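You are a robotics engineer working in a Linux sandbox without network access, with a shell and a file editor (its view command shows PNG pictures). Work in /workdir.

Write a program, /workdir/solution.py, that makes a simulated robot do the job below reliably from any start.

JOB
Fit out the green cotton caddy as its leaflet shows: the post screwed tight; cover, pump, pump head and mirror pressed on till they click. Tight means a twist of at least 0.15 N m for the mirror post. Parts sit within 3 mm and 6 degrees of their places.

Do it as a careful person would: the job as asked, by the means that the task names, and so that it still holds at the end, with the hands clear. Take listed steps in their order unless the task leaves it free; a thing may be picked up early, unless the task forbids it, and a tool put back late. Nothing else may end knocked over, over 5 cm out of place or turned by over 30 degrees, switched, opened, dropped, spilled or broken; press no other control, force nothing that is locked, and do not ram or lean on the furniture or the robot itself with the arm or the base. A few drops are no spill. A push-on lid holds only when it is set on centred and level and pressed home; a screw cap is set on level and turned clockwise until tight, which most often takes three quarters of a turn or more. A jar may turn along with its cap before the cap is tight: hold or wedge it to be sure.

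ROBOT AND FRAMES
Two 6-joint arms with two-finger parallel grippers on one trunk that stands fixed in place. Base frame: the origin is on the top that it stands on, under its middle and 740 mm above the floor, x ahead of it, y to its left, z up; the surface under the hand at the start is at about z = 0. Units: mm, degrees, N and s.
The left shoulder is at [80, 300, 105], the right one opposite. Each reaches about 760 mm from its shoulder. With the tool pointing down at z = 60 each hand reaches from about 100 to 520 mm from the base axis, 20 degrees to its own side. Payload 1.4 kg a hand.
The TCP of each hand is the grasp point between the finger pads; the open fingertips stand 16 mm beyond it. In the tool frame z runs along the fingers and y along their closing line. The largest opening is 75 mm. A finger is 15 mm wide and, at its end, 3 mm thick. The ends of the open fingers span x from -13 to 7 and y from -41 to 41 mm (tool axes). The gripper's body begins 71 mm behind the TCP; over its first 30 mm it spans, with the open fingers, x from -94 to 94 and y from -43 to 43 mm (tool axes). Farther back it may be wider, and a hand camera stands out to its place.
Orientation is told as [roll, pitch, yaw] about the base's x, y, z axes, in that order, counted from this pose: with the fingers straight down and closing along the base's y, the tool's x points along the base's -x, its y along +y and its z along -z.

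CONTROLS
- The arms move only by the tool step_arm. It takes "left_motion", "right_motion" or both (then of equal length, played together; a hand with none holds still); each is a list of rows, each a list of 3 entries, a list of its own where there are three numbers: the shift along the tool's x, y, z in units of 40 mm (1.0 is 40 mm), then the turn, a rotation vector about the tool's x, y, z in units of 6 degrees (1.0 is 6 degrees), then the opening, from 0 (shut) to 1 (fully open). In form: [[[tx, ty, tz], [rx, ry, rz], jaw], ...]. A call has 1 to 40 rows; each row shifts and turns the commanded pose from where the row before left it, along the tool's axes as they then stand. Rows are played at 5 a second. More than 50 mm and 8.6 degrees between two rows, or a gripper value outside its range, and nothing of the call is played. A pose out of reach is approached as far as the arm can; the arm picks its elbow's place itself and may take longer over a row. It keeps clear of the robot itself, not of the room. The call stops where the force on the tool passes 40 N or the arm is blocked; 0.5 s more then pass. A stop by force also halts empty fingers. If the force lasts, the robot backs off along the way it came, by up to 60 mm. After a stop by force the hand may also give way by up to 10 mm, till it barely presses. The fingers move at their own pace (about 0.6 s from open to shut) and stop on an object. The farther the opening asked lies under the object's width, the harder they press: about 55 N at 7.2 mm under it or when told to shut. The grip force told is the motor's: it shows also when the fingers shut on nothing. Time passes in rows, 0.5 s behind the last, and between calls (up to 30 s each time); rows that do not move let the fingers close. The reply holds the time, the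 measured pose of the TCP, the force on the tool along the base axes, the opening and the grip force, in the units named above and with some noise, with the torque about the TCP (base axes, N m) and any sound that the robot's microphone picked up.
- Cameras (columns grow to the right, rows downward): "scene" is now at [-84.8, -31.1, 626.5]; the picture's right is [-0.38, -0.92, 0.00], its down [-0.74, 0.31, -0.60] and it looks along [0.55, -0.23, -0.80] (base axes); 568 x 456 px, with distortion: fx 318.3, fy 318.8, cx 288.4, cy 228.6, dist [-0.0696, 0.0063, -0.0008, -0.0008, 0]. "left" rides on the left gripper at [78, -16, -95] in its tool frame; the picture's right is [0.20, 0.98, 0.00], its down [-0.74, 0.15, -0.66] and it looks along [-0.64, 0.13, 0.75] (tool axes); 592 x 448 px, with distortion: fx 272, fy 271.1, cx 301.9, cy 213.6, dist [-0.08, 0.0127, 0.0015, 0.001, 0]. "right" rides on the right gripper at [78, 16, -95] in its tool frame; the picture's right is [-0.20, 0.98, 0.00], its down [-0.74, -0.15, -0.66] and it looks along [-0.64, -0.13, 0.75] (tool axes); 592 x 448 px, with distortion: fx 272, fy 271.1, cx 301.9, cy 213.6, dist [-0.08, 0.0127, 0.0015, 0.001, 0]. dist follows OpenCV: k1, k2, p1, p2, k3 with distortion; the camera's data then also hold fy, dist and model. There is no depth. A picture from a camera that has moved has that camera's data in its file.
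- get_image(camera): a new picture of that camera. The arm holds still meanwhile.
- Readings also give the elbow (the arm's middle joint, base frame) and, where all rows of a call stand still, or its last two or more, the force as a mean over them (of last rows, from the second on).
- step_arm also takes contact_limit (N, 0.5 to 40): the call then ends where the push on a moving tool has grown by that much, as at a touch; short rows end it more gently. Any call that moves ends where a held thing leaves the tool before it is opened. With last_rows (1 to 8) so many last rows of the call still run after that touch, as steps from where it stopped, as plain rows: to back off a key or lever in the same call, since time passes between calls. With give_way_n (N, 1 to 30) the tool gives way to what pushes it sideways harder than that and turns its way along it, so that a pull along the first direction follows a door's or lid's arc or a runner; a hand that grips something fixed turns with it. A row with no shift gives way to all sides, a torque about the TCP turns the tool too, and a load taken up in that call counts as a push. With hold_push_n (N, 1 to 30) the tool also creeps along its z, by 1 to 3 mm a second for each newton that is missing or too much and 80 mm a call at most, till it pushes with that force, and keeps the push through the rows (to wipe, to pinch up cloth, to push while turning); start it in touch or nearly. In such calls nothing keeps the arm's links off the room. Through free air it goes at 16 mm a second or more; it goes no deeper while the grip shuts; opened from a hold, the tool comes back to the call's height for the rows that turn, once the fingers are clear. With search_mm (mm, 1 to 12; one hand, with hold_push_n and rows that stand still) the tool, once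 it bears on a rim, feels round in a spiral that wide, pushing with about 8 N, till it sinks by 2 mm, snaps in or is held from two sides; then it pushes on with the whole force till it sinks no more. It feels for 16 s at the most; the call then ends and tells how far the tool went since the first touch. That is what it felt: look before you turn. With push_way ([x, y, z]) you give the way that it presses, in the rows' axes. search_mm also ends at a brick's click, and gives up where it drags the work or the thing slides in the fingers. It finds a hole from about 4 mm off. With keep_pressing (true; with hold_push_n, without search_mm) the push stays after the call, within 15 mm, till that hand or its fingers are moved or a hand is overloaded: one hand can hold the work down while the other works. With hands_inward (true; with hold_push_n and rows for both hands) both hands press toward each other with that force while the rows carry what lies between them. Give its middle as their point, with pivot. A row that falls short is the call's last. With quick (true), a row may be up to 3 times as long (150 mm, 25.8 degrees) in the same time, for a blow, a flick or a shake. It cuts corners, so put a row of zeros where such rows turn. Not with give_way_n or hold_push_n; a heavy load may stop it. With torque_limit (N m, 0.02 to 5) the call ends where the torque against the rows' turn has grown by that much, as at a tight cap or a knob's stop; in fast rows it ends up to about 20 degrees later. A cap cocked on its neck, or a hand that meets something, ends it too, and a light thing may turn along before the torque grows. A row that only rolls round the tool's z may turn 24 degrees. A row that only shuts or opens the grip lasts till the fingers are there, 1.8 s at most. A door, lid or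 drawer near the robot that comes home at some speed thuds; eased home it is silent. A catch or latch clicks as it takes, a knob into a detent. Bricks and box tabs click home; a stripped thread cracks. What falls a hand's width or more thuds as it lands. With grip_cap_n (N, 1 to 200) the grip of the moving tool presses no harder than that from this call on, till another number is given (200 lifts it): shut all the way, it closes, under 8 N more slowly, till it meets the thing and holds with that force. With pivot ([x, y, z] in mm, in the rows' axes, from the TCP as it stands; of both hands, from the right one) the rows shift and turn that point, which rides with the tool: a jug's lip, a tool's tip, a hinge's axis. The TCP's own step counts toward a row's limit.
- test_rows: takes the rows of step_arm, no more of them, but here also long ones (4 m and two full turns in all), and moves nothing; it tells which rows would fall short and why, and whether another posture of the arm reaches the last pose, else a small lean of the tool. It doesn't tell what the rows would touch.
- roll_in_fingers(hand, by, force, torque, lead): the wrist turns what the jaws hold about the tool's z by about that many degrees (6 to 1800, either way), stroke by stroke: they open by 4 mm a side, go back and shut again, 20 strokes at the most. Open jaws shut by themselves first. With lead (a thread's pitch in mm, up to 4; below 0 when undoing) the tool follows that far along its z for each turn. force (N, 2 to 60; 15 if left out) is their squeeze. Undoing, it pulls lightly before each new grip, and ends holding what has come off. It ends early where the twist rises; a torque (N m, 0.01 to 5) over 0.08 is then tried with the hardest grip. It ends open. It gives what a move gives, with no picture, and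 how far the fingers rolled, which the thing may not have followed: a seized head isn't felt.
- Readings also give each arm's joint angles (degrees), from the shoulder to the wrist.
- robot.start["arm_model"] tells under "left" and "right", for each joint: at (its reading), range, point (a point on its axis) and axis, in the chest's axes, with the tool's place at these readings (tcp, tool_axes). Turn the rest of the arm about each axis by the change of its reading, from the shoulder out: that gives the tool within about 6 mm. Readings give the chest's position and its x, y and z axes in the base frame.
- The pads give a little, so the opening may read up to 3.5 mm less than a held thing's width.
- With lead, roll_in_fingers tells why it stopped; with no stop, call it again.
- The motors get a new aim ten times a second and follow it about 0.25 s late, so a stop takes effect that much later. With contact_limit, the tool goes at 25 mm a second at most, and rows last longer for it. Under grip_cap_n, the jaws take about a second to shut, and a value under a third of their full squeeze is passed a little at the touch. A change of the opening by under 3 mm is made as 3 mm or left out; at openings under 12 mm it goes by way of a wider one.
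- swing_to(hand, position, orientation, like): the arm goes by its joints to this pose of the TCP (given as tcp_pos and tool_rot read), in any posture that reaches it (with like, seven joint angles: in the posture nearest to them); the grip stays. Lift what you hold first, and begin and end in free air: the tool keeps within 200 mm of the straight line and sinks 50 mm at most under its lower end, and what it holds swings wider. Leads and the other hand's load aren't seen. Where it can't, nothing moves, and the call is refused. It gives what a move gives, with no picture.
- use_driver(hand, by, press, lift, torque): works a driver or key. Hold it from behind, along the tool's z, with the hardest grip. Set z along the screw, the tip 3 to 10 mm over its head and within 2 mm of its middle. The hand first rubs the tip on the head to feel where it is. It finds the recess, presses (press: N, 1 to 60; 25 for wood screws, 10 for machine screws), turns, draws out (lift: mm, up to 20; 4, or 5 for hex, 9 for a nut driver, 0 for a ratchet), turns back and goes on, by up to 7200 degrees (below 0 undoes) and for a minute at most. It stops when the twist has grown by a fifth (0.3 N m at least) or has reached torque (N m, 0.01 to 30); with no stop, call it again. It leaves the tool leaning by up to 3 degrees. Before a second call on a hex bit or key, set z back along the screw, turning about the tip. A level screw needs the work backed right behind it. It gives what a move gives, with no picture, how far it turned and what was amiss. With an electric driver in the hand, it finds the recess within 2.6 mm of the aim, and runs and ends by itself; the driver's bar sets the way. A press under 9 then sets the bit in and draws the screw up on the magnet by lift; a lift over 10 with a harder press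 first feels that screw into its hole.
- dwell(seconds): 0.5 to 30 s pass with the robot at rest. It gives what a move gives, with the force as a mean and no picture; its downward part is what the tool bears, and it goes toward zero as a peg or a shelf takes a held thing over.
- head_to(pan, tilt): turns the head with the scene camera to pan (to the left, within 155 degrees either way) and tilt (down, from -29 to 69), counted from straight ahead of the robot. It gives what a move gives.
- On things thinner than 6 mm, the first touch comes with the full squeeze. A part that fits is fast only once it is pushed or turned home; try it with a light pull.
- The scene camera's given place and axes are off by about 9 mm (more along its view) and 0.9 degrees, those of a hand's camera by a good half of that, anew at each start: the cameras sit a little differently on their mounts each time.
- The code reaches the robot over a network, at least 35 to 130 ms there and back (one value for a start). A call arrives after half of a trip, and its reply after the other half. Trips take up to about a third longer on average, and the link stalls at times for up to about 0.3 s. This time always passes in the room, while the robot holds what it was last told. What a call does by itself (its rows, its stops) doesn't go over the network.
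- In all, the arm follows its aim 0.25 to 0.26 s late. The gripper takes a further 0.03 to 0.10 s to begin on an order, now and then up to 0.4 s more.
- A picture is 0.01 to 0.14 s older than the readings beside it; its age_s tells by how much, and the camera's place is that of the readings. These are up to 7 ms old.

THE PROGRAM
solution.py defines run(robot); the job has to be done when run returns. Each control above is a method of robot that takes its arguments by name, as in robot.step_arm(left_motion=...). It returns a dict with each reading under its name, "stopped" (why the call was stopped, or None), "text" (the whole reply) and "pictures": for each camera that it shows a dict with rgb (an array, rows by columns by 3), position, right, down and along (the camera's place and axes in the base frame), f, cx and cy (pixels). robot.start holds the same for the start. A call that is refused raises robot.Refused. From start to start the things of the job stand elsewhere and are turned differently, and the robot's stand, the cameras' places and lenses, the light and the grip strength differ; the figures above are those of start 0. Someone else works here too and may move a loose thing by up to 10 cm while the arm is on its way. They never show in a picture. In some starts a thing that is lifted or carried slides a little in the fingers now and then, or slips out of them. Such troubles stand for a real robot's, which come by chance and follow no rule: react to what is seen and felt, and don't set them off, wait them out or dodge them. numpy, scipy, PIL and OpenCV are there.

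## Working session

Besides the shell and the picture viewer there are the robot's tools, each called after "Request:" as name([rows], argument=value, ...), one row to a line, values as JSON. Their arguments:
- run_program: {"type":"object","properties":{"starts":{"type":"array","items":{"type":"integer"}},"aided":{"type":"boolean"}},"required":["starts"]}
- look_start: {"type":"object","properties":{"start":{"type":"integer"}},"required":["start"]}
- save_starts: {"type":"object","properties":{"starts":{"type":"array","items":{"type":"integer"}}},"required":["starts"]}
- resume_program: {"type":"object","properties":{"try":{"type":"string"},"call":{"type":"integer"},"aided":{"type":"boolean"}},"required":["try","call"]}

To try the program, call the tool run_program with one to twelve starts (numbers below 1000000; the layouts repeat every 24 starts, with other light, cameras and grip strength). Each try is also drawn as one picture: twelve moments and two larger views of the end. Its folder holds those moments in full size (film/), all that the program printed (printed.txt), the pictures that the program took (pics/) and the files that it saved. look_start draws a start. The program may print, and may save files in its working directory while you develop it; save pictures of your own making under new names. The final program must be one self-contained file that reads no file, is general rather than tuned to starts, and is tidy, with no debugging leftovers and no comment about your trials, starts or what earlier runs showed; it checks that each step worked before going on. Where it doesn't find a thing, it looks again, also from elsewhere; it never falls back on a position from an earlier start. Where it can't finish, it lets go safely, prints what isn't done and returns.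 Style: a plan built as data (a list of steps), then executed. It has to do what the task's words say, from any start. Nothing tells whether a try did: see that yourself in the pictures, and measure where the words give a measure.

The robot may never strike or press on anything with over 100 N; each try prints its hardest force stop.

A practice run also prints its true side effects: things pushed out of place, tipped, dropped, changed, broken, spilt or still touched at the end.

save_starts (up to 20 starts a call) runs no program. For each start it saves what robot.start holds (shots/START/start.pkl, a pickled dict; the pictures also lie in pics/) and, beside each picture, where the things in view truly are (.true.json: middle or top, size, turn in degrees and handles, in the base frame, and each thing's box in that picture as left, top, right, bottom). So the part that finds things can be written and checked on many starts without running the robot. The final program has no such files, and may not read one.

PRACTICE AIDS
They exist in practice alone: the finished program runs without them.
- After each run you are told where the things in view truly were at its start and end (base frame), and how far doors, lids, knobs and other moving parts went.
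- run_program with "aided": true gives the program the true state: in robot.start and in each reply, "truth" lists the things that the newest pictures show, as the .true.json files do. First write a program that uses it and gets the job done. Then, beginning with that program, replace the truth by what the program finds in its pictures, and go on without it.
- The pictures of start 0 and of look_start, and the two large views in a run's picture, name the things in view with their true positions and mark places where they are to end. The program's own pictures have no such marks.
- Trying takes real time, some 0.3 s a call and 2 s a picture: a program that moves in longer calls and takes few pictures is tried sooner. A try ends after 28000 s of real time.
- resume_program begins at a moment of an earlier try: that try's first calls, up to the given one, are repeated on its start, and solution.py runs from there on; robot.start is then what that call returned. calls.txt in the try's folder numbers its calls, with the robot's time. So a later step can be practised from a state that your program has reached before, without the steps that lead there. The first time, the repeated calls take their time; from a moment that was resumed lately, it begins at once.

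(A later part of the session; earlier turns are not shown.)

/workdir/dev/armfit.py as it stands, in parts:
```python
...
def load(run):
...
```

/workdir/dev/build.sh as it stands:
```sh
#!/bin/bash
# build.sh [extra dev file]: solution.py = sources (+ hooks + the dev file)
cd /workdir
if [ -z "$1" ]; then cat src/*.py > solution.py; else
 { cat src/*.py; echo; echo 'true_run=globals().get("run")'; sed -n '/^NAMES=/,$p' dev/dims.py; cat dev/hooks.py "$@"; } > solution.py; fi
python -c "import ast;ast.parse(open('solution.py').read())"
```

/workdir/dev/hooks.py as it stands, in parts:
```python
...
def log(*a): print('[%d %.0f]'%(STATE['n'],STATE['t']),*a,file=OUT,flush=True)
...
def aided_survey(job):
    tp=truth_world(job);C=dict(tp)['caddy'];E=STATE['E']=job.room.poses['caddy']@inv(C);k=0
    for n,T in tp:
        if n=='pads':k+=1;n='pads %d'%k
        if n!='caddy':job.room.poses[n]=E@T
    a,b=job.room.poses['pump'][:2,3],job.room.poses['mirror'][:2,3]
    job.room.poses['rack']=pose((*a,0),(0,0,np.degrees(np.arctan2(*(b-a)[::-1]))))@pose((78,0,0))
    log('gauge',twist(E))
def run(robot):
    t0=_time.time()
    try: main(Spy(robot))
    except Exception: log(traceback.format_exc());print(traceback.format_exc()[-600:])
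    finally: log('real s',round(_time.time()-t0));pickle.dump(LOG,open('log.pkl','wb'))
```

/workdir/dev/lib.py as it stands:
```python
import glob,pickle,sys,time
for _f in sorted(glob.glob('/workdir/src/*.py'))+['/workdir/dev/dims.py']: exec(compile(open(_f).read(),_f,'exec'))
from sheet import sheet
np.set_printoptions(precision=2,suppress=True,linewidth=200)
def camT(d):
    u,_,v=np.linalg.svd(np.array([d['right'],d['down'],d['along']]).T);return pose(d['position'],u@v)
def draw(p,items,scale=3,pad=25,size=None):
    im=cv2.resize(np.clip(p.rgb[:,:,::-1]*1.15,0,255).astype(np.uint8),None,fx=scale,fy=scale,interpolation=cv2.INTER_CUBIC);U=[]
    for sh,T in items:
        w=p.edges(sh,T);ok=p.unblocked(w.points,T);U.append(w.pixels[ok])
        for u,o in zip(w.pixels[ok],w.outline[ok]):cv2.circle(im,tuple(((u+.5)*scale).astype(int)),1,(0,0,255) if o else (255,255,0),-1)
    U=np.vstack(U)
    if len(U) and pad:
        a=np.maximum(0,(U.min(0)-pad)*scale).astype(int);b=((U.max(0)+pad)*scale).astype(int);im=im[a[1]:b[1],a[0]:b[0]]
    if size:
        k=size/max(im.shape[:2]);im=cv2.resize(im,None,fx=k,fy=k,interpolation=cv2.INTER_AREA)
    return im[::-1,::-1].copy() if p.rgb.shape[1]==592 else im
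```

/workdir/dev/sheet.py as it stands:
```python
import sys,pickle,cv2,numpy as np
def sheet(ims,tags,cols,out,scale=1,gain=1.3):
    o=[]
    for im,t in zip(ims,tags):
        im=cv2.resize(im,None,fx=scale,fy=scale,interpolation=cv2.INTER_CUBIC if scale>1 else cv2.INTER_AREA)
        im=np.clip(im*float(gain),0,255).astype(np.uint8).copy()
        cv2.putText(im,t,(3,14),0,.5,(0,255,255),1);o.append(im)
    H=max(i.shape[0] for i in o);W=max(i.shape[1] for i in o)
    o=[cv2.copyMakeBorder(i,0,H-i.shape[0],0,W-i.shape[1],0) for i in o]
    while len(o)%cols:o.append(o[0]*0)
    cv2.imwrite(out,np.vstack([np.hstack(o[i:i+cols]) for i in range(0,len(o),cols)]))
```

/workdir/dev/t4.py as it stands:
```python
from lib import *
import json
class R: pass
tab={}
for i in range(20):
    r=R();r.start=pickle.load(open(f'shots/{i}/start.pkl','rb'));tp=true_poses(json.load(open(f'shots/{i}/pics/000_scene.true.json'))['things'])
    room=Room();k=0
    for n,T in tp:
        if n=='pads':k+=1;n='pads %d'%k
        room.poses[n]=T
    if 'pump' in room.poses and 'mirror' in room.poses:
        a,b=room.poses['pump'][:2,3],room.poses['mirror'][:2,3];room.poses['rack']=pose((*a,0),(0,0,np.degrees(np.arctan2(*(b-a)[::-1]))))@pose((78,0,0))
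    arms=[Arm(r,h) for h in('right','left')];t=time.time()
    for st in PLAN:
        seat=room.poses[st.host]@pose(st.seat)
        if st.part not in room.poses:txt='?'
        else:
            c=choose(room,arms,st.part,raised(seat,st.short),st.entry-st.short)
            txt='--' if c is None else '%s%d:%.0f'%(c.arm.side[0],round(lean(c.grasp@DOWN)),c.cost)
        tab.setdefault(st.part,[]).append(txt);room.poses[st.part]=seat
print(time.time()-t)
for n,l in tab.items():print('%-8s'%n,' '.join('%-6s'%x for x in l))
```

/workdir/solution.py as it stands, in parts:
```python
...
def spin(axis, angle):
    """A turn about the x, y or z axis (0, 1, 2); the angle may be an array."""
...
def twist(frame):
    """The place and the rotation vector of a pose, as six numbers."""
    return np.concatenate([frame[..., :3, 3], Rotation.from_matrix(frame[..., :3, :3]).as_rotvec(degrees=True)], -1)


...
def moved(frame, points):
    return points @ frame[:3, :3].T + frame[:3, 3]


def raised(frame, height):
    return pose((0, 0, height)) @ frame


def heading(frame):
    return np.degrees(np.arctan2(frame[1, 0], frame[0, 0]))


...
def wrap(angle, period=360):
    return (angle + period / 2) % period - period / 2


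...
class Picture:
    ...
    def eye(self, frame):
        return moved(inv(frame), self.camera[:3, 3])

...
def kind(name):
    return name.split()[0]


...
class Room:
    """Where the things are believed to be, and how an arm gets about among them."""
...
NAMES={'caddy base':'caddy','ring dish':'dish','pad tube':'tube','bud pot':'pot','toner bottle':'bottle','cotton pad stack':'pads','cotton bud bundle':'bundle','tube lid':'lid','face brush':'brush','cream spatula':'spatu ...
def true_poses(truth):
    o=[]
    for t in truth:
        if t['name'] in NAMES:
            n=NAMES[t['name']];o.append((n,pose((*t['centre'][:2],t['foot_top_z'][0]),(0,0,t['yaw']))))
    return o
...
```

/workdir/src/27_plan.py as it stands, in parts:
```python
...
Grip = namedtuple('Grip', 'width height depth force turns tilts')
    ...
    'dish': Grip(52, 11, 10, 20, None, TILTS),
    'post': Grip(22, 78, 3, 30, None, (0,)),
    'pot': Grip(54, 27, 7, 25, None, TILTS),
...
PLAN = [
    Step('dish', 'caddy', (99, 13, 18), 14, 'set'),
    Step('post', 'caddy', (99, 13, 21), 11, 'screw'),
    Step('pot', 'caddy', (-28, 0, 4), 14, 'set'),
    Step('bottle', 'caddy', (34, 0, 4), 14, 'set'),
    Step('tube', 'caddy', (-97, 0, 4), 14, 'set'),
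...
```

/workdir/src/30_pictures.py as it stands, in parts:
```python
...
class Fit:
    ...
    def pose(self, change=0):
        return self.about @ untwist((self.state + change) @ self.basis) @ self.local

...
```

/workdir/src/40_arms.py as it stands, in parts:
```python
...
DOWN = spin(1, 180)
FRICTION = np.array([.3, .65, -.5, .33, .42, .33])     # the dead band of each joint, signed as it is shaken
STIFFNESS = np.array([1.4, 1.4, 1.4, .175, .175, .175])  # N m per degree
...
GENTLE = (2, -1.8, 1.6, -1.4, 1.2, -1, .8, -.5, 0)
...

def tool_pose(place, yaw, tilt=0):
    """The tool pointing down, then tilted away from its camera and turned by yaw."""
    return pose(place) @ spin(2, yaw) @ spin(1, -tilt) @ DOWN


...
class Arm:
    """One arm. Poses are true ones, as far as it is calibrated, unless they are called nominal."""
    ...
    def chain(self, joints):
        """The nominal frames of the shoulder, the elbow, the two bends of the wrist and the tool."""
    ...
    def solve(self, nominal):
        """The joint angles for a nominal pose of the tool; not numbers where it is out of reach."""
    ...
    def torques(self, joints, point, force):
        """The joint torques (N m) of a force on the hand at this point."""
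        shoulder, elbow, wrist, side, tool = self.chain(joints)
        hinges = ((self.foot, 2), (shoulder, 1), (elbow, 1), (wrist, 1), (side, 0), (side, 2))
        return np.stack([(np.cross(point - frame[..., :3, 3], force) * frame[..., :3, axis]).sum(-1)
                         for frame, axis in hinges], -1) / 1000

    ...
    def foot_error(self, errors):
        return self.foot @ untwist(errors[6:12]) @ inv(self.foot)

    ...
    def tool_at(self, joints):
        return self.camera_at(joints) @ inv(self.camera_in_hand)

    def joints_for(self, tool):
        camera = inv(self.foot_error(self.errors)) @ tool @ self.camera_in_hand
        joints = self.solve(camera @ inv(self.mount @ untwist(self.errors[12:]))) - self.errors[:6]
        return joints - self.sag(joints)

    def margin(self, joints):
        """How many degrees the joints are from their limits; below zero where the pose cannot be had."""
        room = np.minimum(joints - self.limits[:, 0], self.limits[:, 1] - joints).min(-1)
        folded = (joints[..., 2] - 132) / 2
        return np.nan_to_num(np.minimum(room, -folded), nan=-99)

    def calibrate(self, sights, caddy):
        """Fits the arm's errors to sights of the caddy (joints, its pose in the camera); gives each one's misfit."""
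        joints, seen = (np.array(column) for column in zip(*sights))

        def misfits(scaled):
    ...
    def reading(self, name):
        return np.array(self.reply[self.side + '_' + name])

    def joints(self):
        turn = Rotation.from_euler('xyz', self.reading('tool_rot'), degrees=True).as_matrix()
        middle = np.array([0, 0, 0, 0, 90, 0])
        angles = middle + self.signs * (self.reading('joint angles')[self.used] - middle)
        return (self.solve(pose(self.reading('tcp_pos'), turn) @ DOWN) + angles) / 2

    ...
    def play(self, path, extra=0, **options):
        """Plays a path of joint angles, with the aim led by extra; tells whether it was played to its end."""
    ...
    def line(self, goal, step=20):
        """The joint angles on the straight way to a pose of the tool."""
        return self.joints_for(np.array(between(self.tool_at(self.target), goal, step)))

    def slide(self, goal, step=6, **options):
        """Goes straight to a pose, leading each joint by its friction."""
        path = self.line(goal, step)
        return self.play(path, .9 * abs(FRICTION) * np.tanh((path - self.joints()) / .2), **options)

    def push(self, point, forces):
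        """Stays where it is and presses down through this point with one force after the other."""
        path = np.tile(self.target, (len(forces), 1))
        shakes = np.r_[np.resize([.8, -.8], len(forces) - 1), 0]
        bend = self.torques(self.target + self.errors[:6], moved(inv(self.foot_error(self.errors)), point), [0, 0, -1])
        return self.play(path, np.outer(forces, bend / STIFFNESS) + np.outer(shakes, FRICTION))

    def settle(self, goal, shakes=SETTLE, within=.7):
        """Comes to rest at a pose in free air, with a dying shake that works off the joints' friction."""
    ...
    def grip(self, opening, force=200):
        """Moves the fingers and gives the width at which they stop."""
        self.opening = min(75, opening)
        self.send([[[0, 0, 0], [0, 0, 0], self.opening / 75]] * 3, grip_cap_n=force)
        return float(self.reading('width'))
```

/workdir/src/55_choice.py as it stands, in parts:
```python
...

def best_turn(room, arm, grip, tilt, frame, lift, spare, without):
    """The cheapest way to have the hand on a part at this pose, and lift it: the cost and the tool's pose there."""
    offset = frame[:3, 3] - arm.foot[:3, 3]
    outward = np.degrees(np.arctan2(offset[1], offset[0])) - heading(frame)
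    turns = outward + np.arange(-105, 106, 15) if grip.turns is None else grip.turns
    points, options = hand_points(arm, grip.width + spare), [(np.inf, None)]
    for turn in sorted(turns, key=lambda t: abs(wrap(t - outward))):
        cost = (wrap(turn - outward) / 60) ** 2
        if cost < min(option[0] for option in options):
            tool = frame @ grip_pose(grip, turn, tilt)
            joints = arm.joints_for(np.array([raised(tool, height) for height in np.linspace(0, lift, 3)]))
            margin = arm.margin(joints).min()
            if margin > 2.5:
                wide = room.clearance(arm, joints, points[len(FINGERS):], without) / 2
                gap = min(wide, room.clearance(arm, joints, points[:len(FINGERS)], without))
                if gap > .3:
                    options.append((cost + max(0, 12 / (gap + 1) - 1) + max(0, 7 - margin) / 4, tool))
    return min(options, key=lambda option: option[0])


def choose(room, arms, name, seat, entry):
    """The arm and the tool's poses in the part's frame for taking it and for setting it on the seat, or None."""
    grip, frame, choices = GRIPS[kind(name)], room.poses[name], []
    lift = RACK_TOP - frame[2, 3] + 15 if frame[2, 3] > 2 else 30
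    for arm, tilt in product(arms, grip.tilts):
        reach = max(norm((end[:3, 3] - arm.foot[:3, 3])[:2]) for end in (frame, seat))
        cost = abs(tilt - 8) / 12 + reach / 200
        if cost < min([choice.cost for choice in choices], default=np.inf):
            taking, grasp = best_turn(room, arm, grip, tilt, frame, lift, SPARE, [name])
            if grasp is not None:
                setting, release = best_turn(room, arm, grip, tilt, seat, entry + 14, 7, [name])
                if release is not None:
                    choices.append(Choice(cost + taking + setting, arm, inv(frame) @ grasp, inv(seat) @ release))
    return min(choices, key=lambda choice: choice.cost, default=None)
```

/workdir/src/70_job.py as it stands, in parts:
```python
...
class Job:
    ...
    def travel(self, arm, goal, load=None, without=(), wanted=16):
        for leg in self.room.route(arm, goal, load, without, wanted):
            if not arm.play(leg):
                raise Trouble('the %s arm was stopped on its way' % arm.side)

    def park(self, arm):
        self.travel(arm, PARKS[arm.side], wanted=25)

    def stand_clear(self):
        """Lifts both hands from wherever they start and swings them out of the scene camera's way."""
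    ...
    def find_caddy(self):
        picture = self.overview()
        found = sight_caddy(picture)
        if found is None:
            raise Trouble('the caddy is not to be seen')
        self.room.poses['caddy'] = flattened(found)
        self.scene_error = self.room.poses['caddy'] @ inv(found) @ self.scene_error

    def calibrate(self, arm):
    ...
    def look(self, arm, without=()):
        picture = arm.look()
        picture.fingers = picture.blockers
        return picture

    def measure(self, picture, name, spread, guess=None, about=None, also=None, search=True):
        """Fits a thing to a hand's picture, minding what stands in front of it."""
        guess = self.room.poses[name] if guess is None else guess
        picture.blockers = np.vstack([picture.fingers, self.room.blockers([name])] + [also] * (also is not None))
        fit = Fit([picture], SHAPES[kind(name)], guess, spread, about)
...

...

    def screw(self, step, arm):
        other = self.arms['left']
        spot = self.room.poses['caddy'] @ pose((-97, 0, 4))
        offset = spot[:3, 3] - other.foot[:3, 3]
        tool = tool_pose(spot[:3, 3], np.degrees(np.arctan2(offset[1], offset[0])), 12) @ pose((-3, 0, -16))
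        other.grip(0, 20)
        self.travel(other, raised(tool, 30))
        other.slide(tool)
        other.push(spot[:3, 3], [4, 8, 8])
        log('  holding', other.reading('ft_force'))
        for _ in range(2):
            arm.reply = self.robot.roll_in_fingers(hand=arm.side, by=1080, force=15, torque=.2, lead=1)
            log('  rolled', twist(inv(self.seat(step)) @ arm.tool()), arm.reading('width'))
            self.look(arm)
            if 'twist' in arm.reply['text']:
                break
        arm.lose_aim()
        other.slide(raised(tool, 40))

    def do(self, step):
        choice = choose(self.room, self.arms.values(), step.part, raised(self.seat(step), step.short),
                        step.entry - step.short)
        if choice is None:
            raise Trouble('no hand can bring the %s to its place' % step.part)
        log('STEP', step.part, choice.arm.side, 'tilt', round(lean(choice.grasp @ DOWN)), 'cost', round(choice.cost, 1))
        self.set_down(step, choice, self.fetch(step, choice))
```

```bash
cd /workdir/dev; cat > r1.py <<'E'
from lib import *
L=pickle.load(open('../runs/009_start18/log.pkl','rb'))
class R:pass
r=R();r.start=pickle.load(open('../shots/18/start.pkl','rb'));A=Arm(r,'right')
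np.set_printoptions(precision=2,suppress=True,linewidth=200)
aim=None
for c in L['calls']:
    if c['name']!='step_arm':continue
    if aim is None: aim=A.aim.copy()
    rows=c['k'].get('right_motion')
    if not rows: continue
    for s,t,j in rows: aim=aim@pose(np.array(s)*40,np.array(t)*6)
    A.reply=c['rd']
    if 92<=c['n']<=142: print(c['n'],len(rows),'q',A.joints(),'q-aim',A.joints()-A.solve(aim),'tcp-aim',A.reading('tcp_pos')-aim[:3,3])
E
python r1.py
```

```text
92 5 q [ 34.1    5.32 111.79  59.69  87.49  -0.4 ] q-aim [-0.76  0.29 -0.47  0.48  0.1  -0.04] tcp-aim [ 2.45 -2.84  0.76]
93 12 q [ 34.6    4.84 113.09  58.44  87.18  -0.6 ] q-aim [-0.26 -0.36  0.3  -0.09 -0.21 -0.24] tcp-aim [-0.45 -1.16  0.26]
94 12 q [ 34.77   4.89 113.22  58.5   87.38  -0.63] q-aim [-0.15 -0.39  0.46 -0.1  -0.07 -0.27] tcp-aim [-1.07 -1.69 -0.2 ]
95 12 q [ 34.78   4.88 113.18  58.7   87.38  -0.62] q-aim [-0.1  -0.47  0.51  0.07 -0.04 -0.27] tcp-aim [-1.75 -1.96  0.18]
97 9 q [ 34.71   5.38 113.68  57.3   87.18  -0.59] q-aim [-0.17 -0.45  0.44 -0.05 -0.04 -0.15] tcp-aim [-0.99 -1.48  0.37]
99 4 q [ 34.79   6.   115.2   55.22  87.08  -0.61] q-aim [ 0.01 -1.13  0.15  0.14  0.23 -0.09] tcp-aim [ 0.12 -0.75  4.26]
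100 4 q [ 34.7    6.6  116.59  53.28  87.08  -0.6 ] q-aim [-0.01 -1.24 -0.05  0.49  0.08 -0.14] tcp-aim [ 0.04 -0.37  5.64]
101 3 q [ 34.7    6.6  116.59  53.28  87.08  -0.6 ] q-aim [-0.13 -1.19 -0.06  0.58 -0.04 -0.19] tcp-aim [-0.15 -0.79  5.52]
102 3 q [ 34.7    6.61 116.57  53.29  87.08  -0.65] q-aim [-0.13 -0.65  0.37  0.22 -0.02 -0.25] tcp-aim [-1.33 -1.77  1.54]
104 1 q [ 34.87   6.6  116.52  53.3   87.08  -0.63] q-aim [ 0.03 -0.4   0.39  0.   -0.07 -0.24] tcp-aim [-1.6  -1.03  0.19]
105 3 q [ 34.7    6.6  116.56  53.3   87.08  -0.7 ] q-aim [-0.14 -0.4   0.44  0.   -0.07 -0.31] tcp-aim [-1.2  -1.53  0.19]
106 4 q [ 34.65   4.99 112.11  59.52  87.08  -0.75] q-aim [-0.12  0.21  0.84 -0.12 -0.07 -0.24] tcp-aim [-2.97 -2.92 -4.14]
108 3 q [ 34.59   4.39 112.11  59.52  87.02  -0.71] q-aim [-0.18 -0.38  0.83 -0.12 -0.12 -0.2 ] tcp-aim [-2.57 -2.72 -1.64]
109 4 q [34.41  3.65 97.27 76.06 87.08 -0.89] q-aim [-0.33 -0.33  1.2  -0.33 -0.07 -0.35] tcp-aim [-2.18 -3.29 -3.51]
110 5 q [ 21.37  -9.56 109.64  81.54  87.51  -0.98] q-aim [ 0.03  0.25 -0.35 -0.32 -0.21 -0.38] tcp-aim [2.63 1.37 0.4 ]
111 1 q [ 21.16  -9.91 113.88  78.3   87.47  -0.99] q-aim [-0.2   0.02  0.03  0.19 -0.26 -0.41] tcp-aim [-0.64 -0.47  0.15]
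113 12 q [ 20.9  -10.02 115.2   77.09  87.62  -1.1 ] q-aim [-0.34 -0.35  0.43  0.09 -0.05 -0.4 ] tcp-aim [-1.62 -2.01 -0.44]
114 12 q [ 20.9  -10.29 115.29  76.92  87.62  -1.31] q-aim [-0.35 -0.63  0.6  -0.09 -0.06 -0.57] tcp-aim [-1.73 -2.17 -0.49]
116 7 q [ 21.18  -9.01 122.81  68.27  87.61  -0.82] q-aim [-0.34 -0.73 -0.34  0.28 -0.13 -0.45] tcp-aim [ 1.29 -0.7   3.36]
118 3 q [ 21.19  -8.7  122.82  68.3   87.62  -0.81] q-aim [-0.33 -0.43 -0.32  0.31 -0.12 -0.44] tcp-aim [ 0.79 -0.8   2.46]
119 3 q [ 21.19  -8.7  122.82  68.3   87.62  -0.81] q-aim [-0.33 -0.43 -0.32  0.31 -0.12 -0.44] tcp-aim [ 0.79 -0.8   2.46]
120 2 q [ 20.78  -9.7  119.41  72.47  87.57  -1.22] q-aim [-0.39  0.36  1.22 -0.79 -0.19 -0.34] tcp-aim [-1.69 -1.62 -5.98]
122 5 q [34.87  7.35 96.73 77.08 87.4  -0.23] q-aim [-0.05 -1.24  1.62 -0.6  -0.09  0.16] tcp-aim [-3.89 -2.72 -0.97]
123 12 q [34.87  8.49 96.19 76.79 87.51 -0.73] q-aim [-0.05 -0.1   0.4  -0.21  0.02 -0.34] tcp-aim [-0.19 -1.04 -1.07]
124 12 q [34.87  8.18 96.63 76.76 87.41 -0.53] q-aim [-0.01 -0.26  0.76 -0.32 -0.04 -0.19] tcp-aim [-1.42 -1.31 -1.9 ]
125 12 q [34.77  8.31 96.32 76.88 87.41 -0.88] q-aim [-0.06 -0.13  0.59 -0.29 -0.04 -0.49] tcp-aim [-0.74 -1.31 -1.96]
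127 9 q [34.66  7.77 97.63 75.86 87.7  -0.29] q-aim [-0.38  0.1   0.34 -0.24 -0.07 -0.22] tcp-aim [ 0.75 -1.73 -1.83]
128 9 q [34.88  7.49 97.87 75.75 87.8  -0.22] q-aim [-0.32 -0.04  0.46 -0.34  0.01 -0.07] tcp-aim [ 0.48 -1.71 -1.56]
129 9 q [34.81  7.48 97.91 75.77 87.7  -0.49] q-aim [-0.44 -0.05  0.49 -0.36 -0.05 -0.23] tcp-aim [ 0.71 -1.87 -1.79]
131 9 q [34.9   7.49 97.76 76.16 87.7  -0.3 ] q-aim [-0.37 -0.16  0.56 -0.28 -0.05 -0.09] tcp-aim [-0.2  -2.06 -1.75]
132 9 q [35.19  7.8  97.43 76.08 87.81 -0.51] q-aim [-0.09  0.1   0.28 -0.33  0.04 -0.25] tcp-aim [ 0.64 -0.52 -1.85]
133 9 q [34.97  7.7  97.51 76.09 87.71 -0.43] q-aim [-0.18  0.1   0.25 -0.34 -0.02 -0.23] tcp-aim [ 0.98 -0.71 -1.67]
135 9 q [34.91  7.39 97.78 76.14 87.71 -0.49] q-aim [-0.2  -0.09  0.38 -0.2   0.02 -0.26] tcp-aim [-0.09 -1.42 -1.01]
136 9 q [34.82  7.42 97.74 76.25 87.76 -0.63] q-aim [-0.29 -0.13  0.37 -0.03  0.09 -0.42] tcp-aim [-0.2  -2.19 -0.67]
137 9 q [34.81  7.31 97.87 76.03 87.6  -0.29] q-aim [-0.34 -0.29  0.5  -0.13 -0.03 -0.17] tcp-aim [-0.43 -2.22 -0.58]
139 3 q [35.08  7.53 99.22 74.21 87.8  -0.32] q-aim [-0.21 -0.88 -0.38  0.28 -0.03 -0.02] tcp-aim [ 0.83 -0.65  5.05]
140 3 q [ 34.8    7.76 100.02  73.18  87.6   -0.5 ] q-aim [-0.2  -0.7  -1.05  0.83  0.12 -0.26] tcp-aim [ 1.93 -0.49  7.4 ]
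141 3 q [ 34.8    7.73 100.01  73.13  87.6   -0.45] q-aim [-0.39 -1.11 -1.35  1.7  -0.06 -0.3 ] tcp-aim [ 0.23 -2.13 10.74]
142 3 q [ 34.77   7.6  100.1   73.11  87.6   -0.53] q-aim [-0.43 -0.36 -0.52  0.46 -0.07 -0.39] tcp-aim [ 1.58 -1.57  3.7 ]
```

```bash
cd /workdir; python - <<'E'
import re
def sub(f,a,b,n=1):
    s=open(f).read(); assert a in s,(f,a); open(f,'w').write(s.replace(a,b,n))
sub('src/40_arms.py','''        room = np.minimum(joints - self.limits[:, 0], self.limits[:, 1] - joints).min(-1)
        folded = (joints[..., 2] - 132) / 2
        return np.nan_to_num(np.minimum(room, -folded), nan=-99)
''','''        room = np.minimum(joints - self.limits[:, 0], self.limits[:, 1] - joints).min(-1)
        shoulder, *_, tool = self.chain(joints)
        for link, length, radius in ((self.foot, (-105, 0), 60), (shoulder, (0, 260), 36)):
            corners = np.swapaxes(inv_poses(link) @ tool @ HAND_CORNERS.T, -1, -2)[..., :3]
            corners[..., 2] -= np.clip(corners[..., 2], *length)
            room = np.minimum(room, (norm(corners, axis=-1).min(-1) - radius) / 3)
        return np.nan_to_num(room, nan=-99)
''')
sub('src/40_arms.py','''def tool_pose(''','''HAND_CORNERS = np.array([(x, y * side, z, 1) for side in (-1, 0, 1) for x, y, z in
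                         ((7, 40, 16), (-13, 40, 16), (-94, 45, -60), (-94, 45, -130), (98, 34, -80), (98, 34, -125))])


def tool_pose(''')
sub('src/40_arms.py','inv_poses(link)','inv(np.nan_to_num(link) + 1e-9 * np.eye(4))')
sub('src/40_arms.py','''    def slide(self, goal, step=6, **options):
        """Goes straight to a pose, leading each joint by its friction."""
        path = self.line(goal, step)
        return self.play(path, .9 * abs(FRICTION) * np.tanh((path - self.joints()) / .2), **options)

    def push(self, point, forces):
        """Stays where it is and presses down through this point with one force after the other."""
        path = np.tile(self.target, (len(forces), 1))
        shakes = np.r_[np.resize([.8, -.8], len(forces) - 1), 0]
        bend = self.torques(self.target + self.errors[:6], moved(inv(self.foot_error(self.errors)), point), [0, 0, -1])
        return self.play(path, np.outer(forces, bend / STIFFNESS) + np.outer(shakes, FRICTION))
''','''    def bends(self, joints, point, force=(0, 0, -1)):
        """How far the aim must lead the joints for the hand to exert this force through this point."""
        return self.torques(joints + self.errors[:6], moved(inv(self.foot_error(self.errors)), point), force) / STIFFNESS

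    def follow(self, path, extra=0, **options):
        """Plays a path closely, leading each joint by its friction."""
        lead, leads = np.zeros(6), []
        for change in np.diff(np.vstack([self.joints(), path]), axis=0):
            lead = np.clip(lead + 4 * change * abs(FRICTION), -.9 * abs(FRICTION), .9 * abs(FRICTION))
            leads.append(lead)
        return self.play(path, extra + np.array(leads), **options)

    def slide(self, goal, step=6, **options):
        return self.follow(self.line(goal, step), **options)

    def push(self, point, forces):
        """Stays where it is and presses down through this point with one force after the other."""
        path = np.tile(self.target, (len(forces), 1))
        shakes = np.r_[np.resize([.8, -.8], len(forces) - 1), 0]
        return self.play(path, np.outer(forces, self.bends(self.target, point)) + np.outer(shakes, FRICTION))
''')
sub('src/55_choice.py','lift, spare, without):','lift, spare, without, swing=0):')
sub('src/55_choice.py','''    for turn in sorted(turns, key=lambda t: abs(wrap(t - outward))):
        cost = (wrap(turn - outward) / 60) ** 2''','''    for turn in sorted(turns, key=lambda t: abs(wrap(t - outward - swing))):
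        cost = (wrap(turn - outward - swing) / 60) ** 2''')
sub('src/55_choice.py','seat, entry + 14, 7, [name])','seat, entry + 14, 7, [name], 75 * (name == \'post\'))')
s=open('src/70_job.py').read()
a=s.index('    def screw(self');b=s.index('    def do(self')
s=s[:a]+'''    def hold_caddy(self, arm):
        """Sets the shut fingers into the caddy's far well and presses on its floor."""
        spot = (self.room.poses['caddy'] @ pose((-100, 0, 4)))[:3, 3]
        offset = spot - arm.foot[:3, 3]
        for tilt in (30, 25, 20, 15, 10, 5):
            tool = tool_pose(spot, np.degrees(np.arctan2(offset[1], offset[0])), tilt) @ pose((-3, 0, -16))
            if arm.margin(arm.joints_for(tool)) > 4:
                break
        arm.grip(0, 20)
        self.travel(arm, raised(tool, 30))
        arm.slide(tool)
        arm.push(spot, [4, 8, 10, 10])
        log('  holding', tilt, arm.reading('ft_force'))
        return tool

    def screw(self, step, arm):
        other = self.arms['left']
        holding = self.hold_caddy(other)
        seat = self.seat(step)
        axis = pose(seat[:3, 3])
        for stroke in range(EXP['strokes']):
            start = arm.tool()
            start = pose((*seat[:2, 3], start[2, 3]), tool_pose((0, 0, 0), heading(start @ DOWN))[:3, :3])
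            tools = axis @ spin(2, -np.arange(0, 240, 5)) @ inv(axis) @ start
            path = arm.joints_for(tools)
            path = path[:np.argmax(np.r_[arm.margin(path), 0] < 4)]
            for first in range(0, len(path), 6):
                part = path[first:first + 6]
                part = np.vstack([part, part[-1:], part[-1:]])
                arm.follow(part, 3 * arm.bends(part, seat[:3, 3]))
                log('  turn', stroke, twist(inv(tools[first + len(part) - 3]) @ arm.tool()), 'z', round(arm.tool()[2, 3], 1),
                    'j6 lag', round((arm.target - arm.joints())[5], 2), arm.reading('ft_force'), arm.reading('ft_torque') * 100)
            picture = self.look(arm)
            log('  post', [t for t in STATE['last'] if t['name'] == 'mirror post'])
            arm.play(arm.joints()[None])
            arm.grip(40)
            height = arm.tool()[2, 3]
            tools = axis @ spin(2, np.arange(0, 240, 8)) @ inv(axis) @ tools[len(path) - 1]
            tools[:, 2, 3] = height
            path = arm.joints_for(tools)
            path = path[:np.argmax(np.r_[arm.margin(path), 0] < 4)]
            arm.follow(path)
            arm.settle(arm.tool_at(arm.target), GENTLE, 1)
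            picture = self.look(arm)
            match = self.measure(picture, 'post', [1.5, 1.5, 3, 1, 1, 0], raised(seat, 3))
            log('  measured', twist(inv(seat) @ match.pose), np.round(match[1:], 2).tolist(), 'tool', (inv(seat) @ picture.tool)[:3, 3])
            if stroke < EXP['strokes'] - 1:
                arm.grip(0, EXP['force'][min(stroke, len(EXP['force']) - 1)])
                log('  width', arm.grip(0, EXP['force'][min(stroke, len(EXP['force']) - 1)]), arm.reading('grip_force'))
        other.slide(raised(holding, 40))

'''+s[b:]
open('src/70_job.py','w').write(s)
sub('src/27_plan.py',"'post': Grip(22, 78, 3, 30,","'post': Grip(22, 78, 3, 15,")
sub('dev/hooks.py','def run(robot):','''import base64,zlib
def snapshot(job,k):
    st=dict(k=k,n=STATE['n'],job={a:b for a,b in job.__dict__.items() if a not in('robot','arms','room')},room=job.room.__dict__,
      arms={s:{a:b for a,b in A.__dict__.items() if a not in('robot','reply')} for s,A in job.arms.items()},state={a:b for a,b in STATE.items()})
    LOG.setdefault('snaps',{})[k]=pickle.dumps(st);log('SNAP',k)
def restore(robot):
    if 'arm_model' in robot.start and robot.start.get('t',0)==0 or 'RESUME' not in globals():return None,0
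    snaps=[pickle.loads(s) for s in pickle.loads(zlib.decompress(base64.b64decode(RESUME)))]
    st=min(snaps,key=lambda s:abs(s['state']['t']-robot.start['t']));assert abs(st['state']['t']-robot.start['t'])<3,(st['state']['t'],robot.start['t'])
    job=Job.__new__(Job);job.__dict__.update(st['job']);job.robot=robot;job.room=Room();job.room.__dict__.update(st['room']);job.arms={}
    for s,d in st['arms'].items():
        A=job.arms[s]=Arm.__new__(Arm);A.__dict__.update(d);A.robot=robot;A.reply=robot.start
    STATE.update(st['state']);return job,st['k']
def run(robot):''')
E
cat > dev/resume.py <<'E'
# resume.py run:k [run:k ...]: appends the snapshots to solution.py and prints the calls to resume from
import sys,pickle,zlib,base64
S=[]
for a in sys.argv[1:]:
    r,k=a.split(':');s=pickle.load(open(f'/workdir/runs/{r}/log.pkl','rb'))['snaps'][int(k)];S.append(s);print(r,'call',pickle.loads(s)['n'])
open('/workdir/solution.py','a').write('\nRESUME=%r\n'%base64.b64encode(zlib.compress(pickle.dumps(S))))
E
cat > dev/x3.py <<'E'
EXP=dict(strokes=7,force=[15,15,15,15,25,50],last=2)
def main(robot):
    job,first=restore(robot)
    if job is None:
        job=Job(robot);job.stand_clear();job.find_caddy();aided_survey(job)
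        for arm in job.arms.values():
            log(arm.side,'misfits',job.calibrate(arm))
    for k,step in list(enumerate(PLAN))[first:EXP['last']]:
        STATE['quiet']=[a for a,v in NAMES.items() if v==kind(step.part)][0]
        snapshot(job,k)
        try: job.do(step)
        except Trouble as e:
            log('TROUBLE',e)
            if 'no hand' not in str(e): raise
            continue
        tp=true_poses(STATE['last']);C=dict(tp).get('caddy')
        if C is not None: log('  true',[(twist(inv(C)@T)[:3],t['tilt']) for (n,T),t in zip(tp,[t for t in STATE['last'] if t['name'] in NAMES]) if n==kind(step.part)])
    snapshot(job,k+1)
    for arm in job.arms.values():job.park(arm)
E
dev/build.sh dev/x3.py; cd dev; python t4.py
```

```text
Traceback (most recent call last):
  File "/workdir/dev/t4.py", line 6, in <module>
    r=R();r.start=pickle.load(open(f'shots/{i}/start.pkl','rb'));tp=true_poses(json.load(open(f'shots/{i}/pics/000_scene.true.json'))['things'])
                              ~~~~^^^^^^^^^^^^^^^^^^^^^^^^^^^^^
FileNotFoundError: [Errno 2] No such file or directory: 'shots/0/start.pkl'
```

```bash
cd /workdir; python dev/t4.py
```

```text
16.865508556365967
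dish     r0:3   r0:4   r5:3   r5:3   r5:3   r0:3   r5:3   r5:3   r5:3   r0:4   r5:3   r10:4  r10:4  r5:3   r5:3   r5:3   r5:3   r5:3   r10:3  r5:3  
post     r0:2   r0:2   r0:2   r0:2   r0:2   r0:2   r0:2   r0:3   r0:2   r0:2   r0:3   r0:2   r0:2   r0:2   r0:2   r0:2   r0:2   r0:2   r0:2   r0:2  
pot      r5:3   r5:3   l5:3   r15:5  l10:4  r5:4   l5:3   r10:4  l5:4   r5:4   r10:4  l5:4   r10:4  l10:4  l10:4  r10:4  l15:5  r15:5  r10:4  l5:4  
bottle   l25:5  l25:4  l20:6  l20:5  l20:4  l20:5  l20:4  l15:4  l15:4  l25:5  l15:4  l15:4  l15:4  l20:4  l20:4  l25:4  l15:4  --     l15:4  l15:3 
tube     r10:2  r10:2  l10:2  l10:2  l10:2  l10:2  l10:2  l10:2  l10:2  r10:2  l10:2  l10:2  l10:2  l10:2  l10:2  r10:2  l10:2  l10:2  l10:2  l5:2  
pads 1   l10:5  r5:4   l5:5   l5:5   l5:4   l10:5  l5:5   l5:4   l5:4   r5:5   l0:4   l5:5   l5:4   l5:5   l5:5   l10:5  l5:4   l5:5   l5:4   l5:4  
pads 2   l10:5  l10:5  l0:5   l5:4   l5:4   r15:6  l5:4   l5:4   l5:4   l10:5  l5:4   l5:4   l5:4   l5:4   l5:4   l10:5  l5:4   l5:4   l5:4   l5:4  
bundle   r15:4  r10:3  l10:3  l10:3  l10:3  r10:3  l10:3  l15:4  l10:3  r15:4  l10:3  l15:4  l10:3  l10:3  l10:3  l15:4  l10:3  l10:3  l10:3  l15:4 
pump     r15:5  ?      r15:6  r15:6  r15:5  ?      r15:5  r15:5  r15:5  r5:4   r15:5  r15:5  r15:5  r15:5  r20:6  ?      r15:5  r15:5  r15:5  r15:5 
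cover    r10:2  r10:2  r10:2  r10:2  r10:2  r10:2  r10:2  r10:3  r10:3  r10:2  r10:2  r10:2  r10:2  r10:2  r10:3  r10:3  r10:2  r10:3  r10:2  r10:2 
head     r10:2  r10:2  r5:2   r5:3   r10:2  r5:2   r10:2  r10:2  r10:2  r10:2  r5:2   r10:2  r10:2  r10:2  r5:2   r10:2  r10:2  r10:2  r5:3   r5:3  
lid      l10:3  l10:3  l5:3   l5:3   l5:2   l10:3  l5:2   l5:3   l5:2   l10:3  l5:3   l5:2   l5:2   l5:3   l5:2   l10:3  l5:3   l5:3   l5:3   l5:2  
spatula  r10:3  r10:3  r10:3  r10:3  r10:2  r10:4  r10:2  r10:3  r10:2  r10:4  r10:3  r10:2  r10:3  r10:3  r10:2  r5:4   r10:2  r10:3  r10:3  r10:3 
brush    r10:2  ?      r10:2  r10:1  r10:2  r10:2  r10:1  r10:2  r10:2  ?      r10:2  r10:2  r10:2  r10:2  r10:1  ?      r10:1  r10:2  r10:2  r10:2 
mirror   r10:2  r10:2  r10:2  r10:2  r10:3  r10:2  r10:3  r10:3  r10:5  r10:2  r10:2  r10:2  r10:3  r10:3  r10:2  r10:2  r10:4  r10:3  r10:3  r10:2 
```

Request:
run_program(starts=[18], aided=true)

```text
start 18: the program ran to its end; ended at 297 s after 144 calls; force stops 0; side effects: cc base is still touched; cc post is still touched; picture: runs/010_start18/film.png
truly, at the start (base frame, mm): caddy base middle [260.0, -42.0, 16.0], turned -92.0 degrees; ring dish middle [360.0, -75.0, 7.0], turned -76.0 degrees; pad tube middle [284.0, 148.0, 39.0], turned -92.0 degrees; bud pot middle [424.0, 7.0, 20.0], turned -92.0 degrees; toner bottle middle [454.0, 141.0, 35.0], turned -82.0 degrees; cotton pad stack middle [192.0, 171.0, 15.0], turned -103.0 degrees; cotton pad stack middle [362.0, 194.0, 15.0], turned -72.0 degrees; cotton bud bundle middle [453.0, 72.0, 36.0], turned -92.0 degrees; tube lid middle [371.0, 102.0, 14.0], turned -90.0 degrees; face brush middle [334.0, -305.0, 78.0], turned -79.0 degrees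; cream spatula middle [384.0, -295.0, 68.0], turned 15.0 degrees; mirror post middle [221.0, -230.0, 49.0], turned -96.0 degrees; toner pump middle [284.0, -315.0, 39.0], turned -79.0 degrees; bud cover middle [452.0, -89.0, 27.0], turned -79.0 degrees; pump head middle [462.0, -206.0, 11.0], turned -69.0 degrees; swivel mirror middle [439.0, -285.0, 84.0], turned -79.0 degrees
truly, at the end (base frame, mm): caddy base middle [260.0, -42.0, 16.0], turned -92.0 degrees; ring dish middle [270.0, -141.0, 26.0], turned -75.0 degrees; pad tube middle [284.0, 148.0, 39.0], turned -92.0 degrees; bud pot middle [424.0, 7.0, 20.0], turned -92.0 degrees; toner bottle middle [454.0, 141.0, 35.0], turned -82.0 degrees; cotton pad stack middle [192.0, 171.0, 15.0], turned -103.0 degrees; cotton pad stack middle [362.0, 194.0, 15.0], turned -72.0 degrees; cotton bud bundle middle [453.0, 72.0, 36.0], turned -92.0 degrees; tube lid middle [371.0, 102.0, 14.0], turned -90.0 degrees; face brush middle [334.0, -305.0, 78.0], turned -79.0 degrees; cream spatula middle [383.0, -295.0, 68.0], turned 15.0 degrees; mirror post middle [269.0, -142.0, 75.0], turned -7.0 degrees; toner pump middle [284.0, -315.0, 39.0], turned -79.0 degrees; bud cover middle [452.0, -89.0, 27.0], turned -79.0 degrees; pump head middle [462.0, -206.0, 11.0], turned -69.0 degrees; swivel mirror middle [439.0, -285.0, 84.0], turned -79.0 degrees
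, line 661, in torques
    return np.stack([(np.cross(point - frame[..., :3, 3], force) * frame[..., :3, axis]).sum(-1)
           ~~~~~~~~^^^^^^^^^^^^^^^^^^^^^^^^^^^^^^^^^^^^^^^^^^^^^^^^^^^^^^^^^^^^^^^^^^^^^^^^^^^^^
                     for frame, axis in hinges], -1) / 1000
                     ^^^^^^^^^^^^^^^^^^^^^^^^^^^^^^^
    raise ValueError('all input arrays must have the same shape')
ValueError: all input arrays must have the same shape
```

```bash
cd /workdir; python - <<'E'
def sub(f,a,b,n=1):
    s=open(f).read(); assert a in s,(f,a); open(f,'w').write(s.replace(a,b,n))
sub('src/40_arms.py','hinges = ((self.foot, 2), (shoulder, 1)','hinges = ((self.foot + 0 * tool, 2), (shoulder, 1)')
E
cat > dev/sub.py <<'E'
def sub(f,a,b,n=1):
    f='/workdir/'+f;s=open(f).read(); assert a in s,(f,a); open(f,'w').write(s.replace(a,b,n))
def between(f,a,b,new):
    f='/workdir/'+f;s=open(f).read();i=s.index(a);j=s.index(b,i) if b else len(s);open(f,'w').write(s[:i]+new+s[j:])
E
grep -A40 'STEP post' runs/010_start18/out.txt | grep -E 'hover|down|push|holding' | cut -c1-200; dev/build.sh dev/x3.py; python dev/resume.py 010_start18:1
```

```text
[126 263]   hover [-0.4  0.3 20.9  0.   0.   0.4]
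[130 271]   hover [ 1.1 -0.1 15.4 -0.   0.  -0.1]
[134 278]   hover [-0.6 -0.  15.4 -0.1  0.1 -0.1]
[135 280]   down 7 [-0.5  0.5  8.4] [0.8 3.2 1.1]
[136 281]   down 0 [-0.7  0.5  4.6] [-1.5  0.1  1.8]
[137 282]   push 5 [-1.5  0.1  4.3] [-0.4  0.8  5.7]
[138 284]   push 0 [-1.1  0.7  4.6] [-1.4  0.8  2.1]
[144 297]   holding 30 [ 0.8  0.4 12. ]
    self.set_down(step, choice, self.fetch(step, choice))
  File "solution.py", line 1198, in set_down
010_start18 call 108
```

Request:
resume_program(try="010_start18", call=108, aided=true)

```text
start 18: the program ran to its end; ended at 554 s after 159 calls; force stops 0; side effects: none; picture: runs/011_start18/film.png
truly, at the start (base frame, mm): caddy base middle [260.0, -42.0, 16.0], turned -92.0 degrees; ring dish middle [360.0, -75.0, 7.0], turned -76.0 degrees; pad tube middle [284.0, 148.0, 39.0], turned -92.0 degrees; bud pot middle [424.0, 7.0, 20.0], turned -92.0 degrees; toner bottle middle [454.0, 141.0, 35.0], turned -82.0 degrees; cotton pad stack middle [192.0, 171.0, 15.0], turned -103.0 degrees; cotton pad stack middle [362.0, 194.0, 15.0], turned -72.0 degrees; cotton bud bundle middle [453.0, 72.0, 36.0], turned -92.0 degrees; tube lid middle [371.0, 102.0, 14.0], turned -90.0 degrees; face brush middle [334.0, -305.0, 78.0], turned -79.0 degrees; cream spatula middle [384.0, -295.0, 68.0], turned 15.0 degrees; mirror post middle [221.0, -230.0, 49.0], turned -96.0 degrees; toner pump middle [284.0, -315.0, 39.0], turned -79.0 degrees; bud cover middle [452.0, -89.0, 27.0], turned -79.0 degrees; pump head middle [462.0, -206.0, 11.0], turned -69.0 degrees; swivel mirror middle [439.0, -285.0, 84.0], turned -79.0 degrees
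truly, at the end (base frame, mm): caddy base middle [261.0, -43.0, 16.0], turned -92.0 degrees; ring dish middle [270.0, -141.0, 25.0], turned -75.0 degrees; pad tube middle [284.0, 148.0, 39.0], turned -92.0 degrees; bud pot middle [424.0, 7.0, 20.0], turned -92.0 degrees; toner bottle middle [454.0, 141.0, 35.0], turned -82.0 degrees; cotton pad stack middle [192.0, 171.0, 15.0], turned -103.0 degrees; cotton pad stack middle [362.0, 194.0, 15.0], turned -72.0 degrees; cotton bud bundle middle [453.0, 72.0, 36.0], turned -92.0 degrees; tube lid middle [371.0, 102.0, 14.0], turned -90.0 degrees; face brush middle [334.0, -305.0, 78.0], turned -79.0 degrees; cream spatula middle [383.0, -295.0, 68.0], turned 15.0 degrees; mirror post middle [270.0, -142.0, 71.0], turned -30.0 degrees; toner pump middle [284.0, -315.0, 39.0], turned -79.0 degrees; bud cover middle [452.0, -89.0, 27.0], turned -79.0 degrees; pump head middle [462.0, -206.0, 11.0], turned -69.0 degrees; swivel mirror middle [439.0, -285.0, 84.0], turned -79.0 degrees
```

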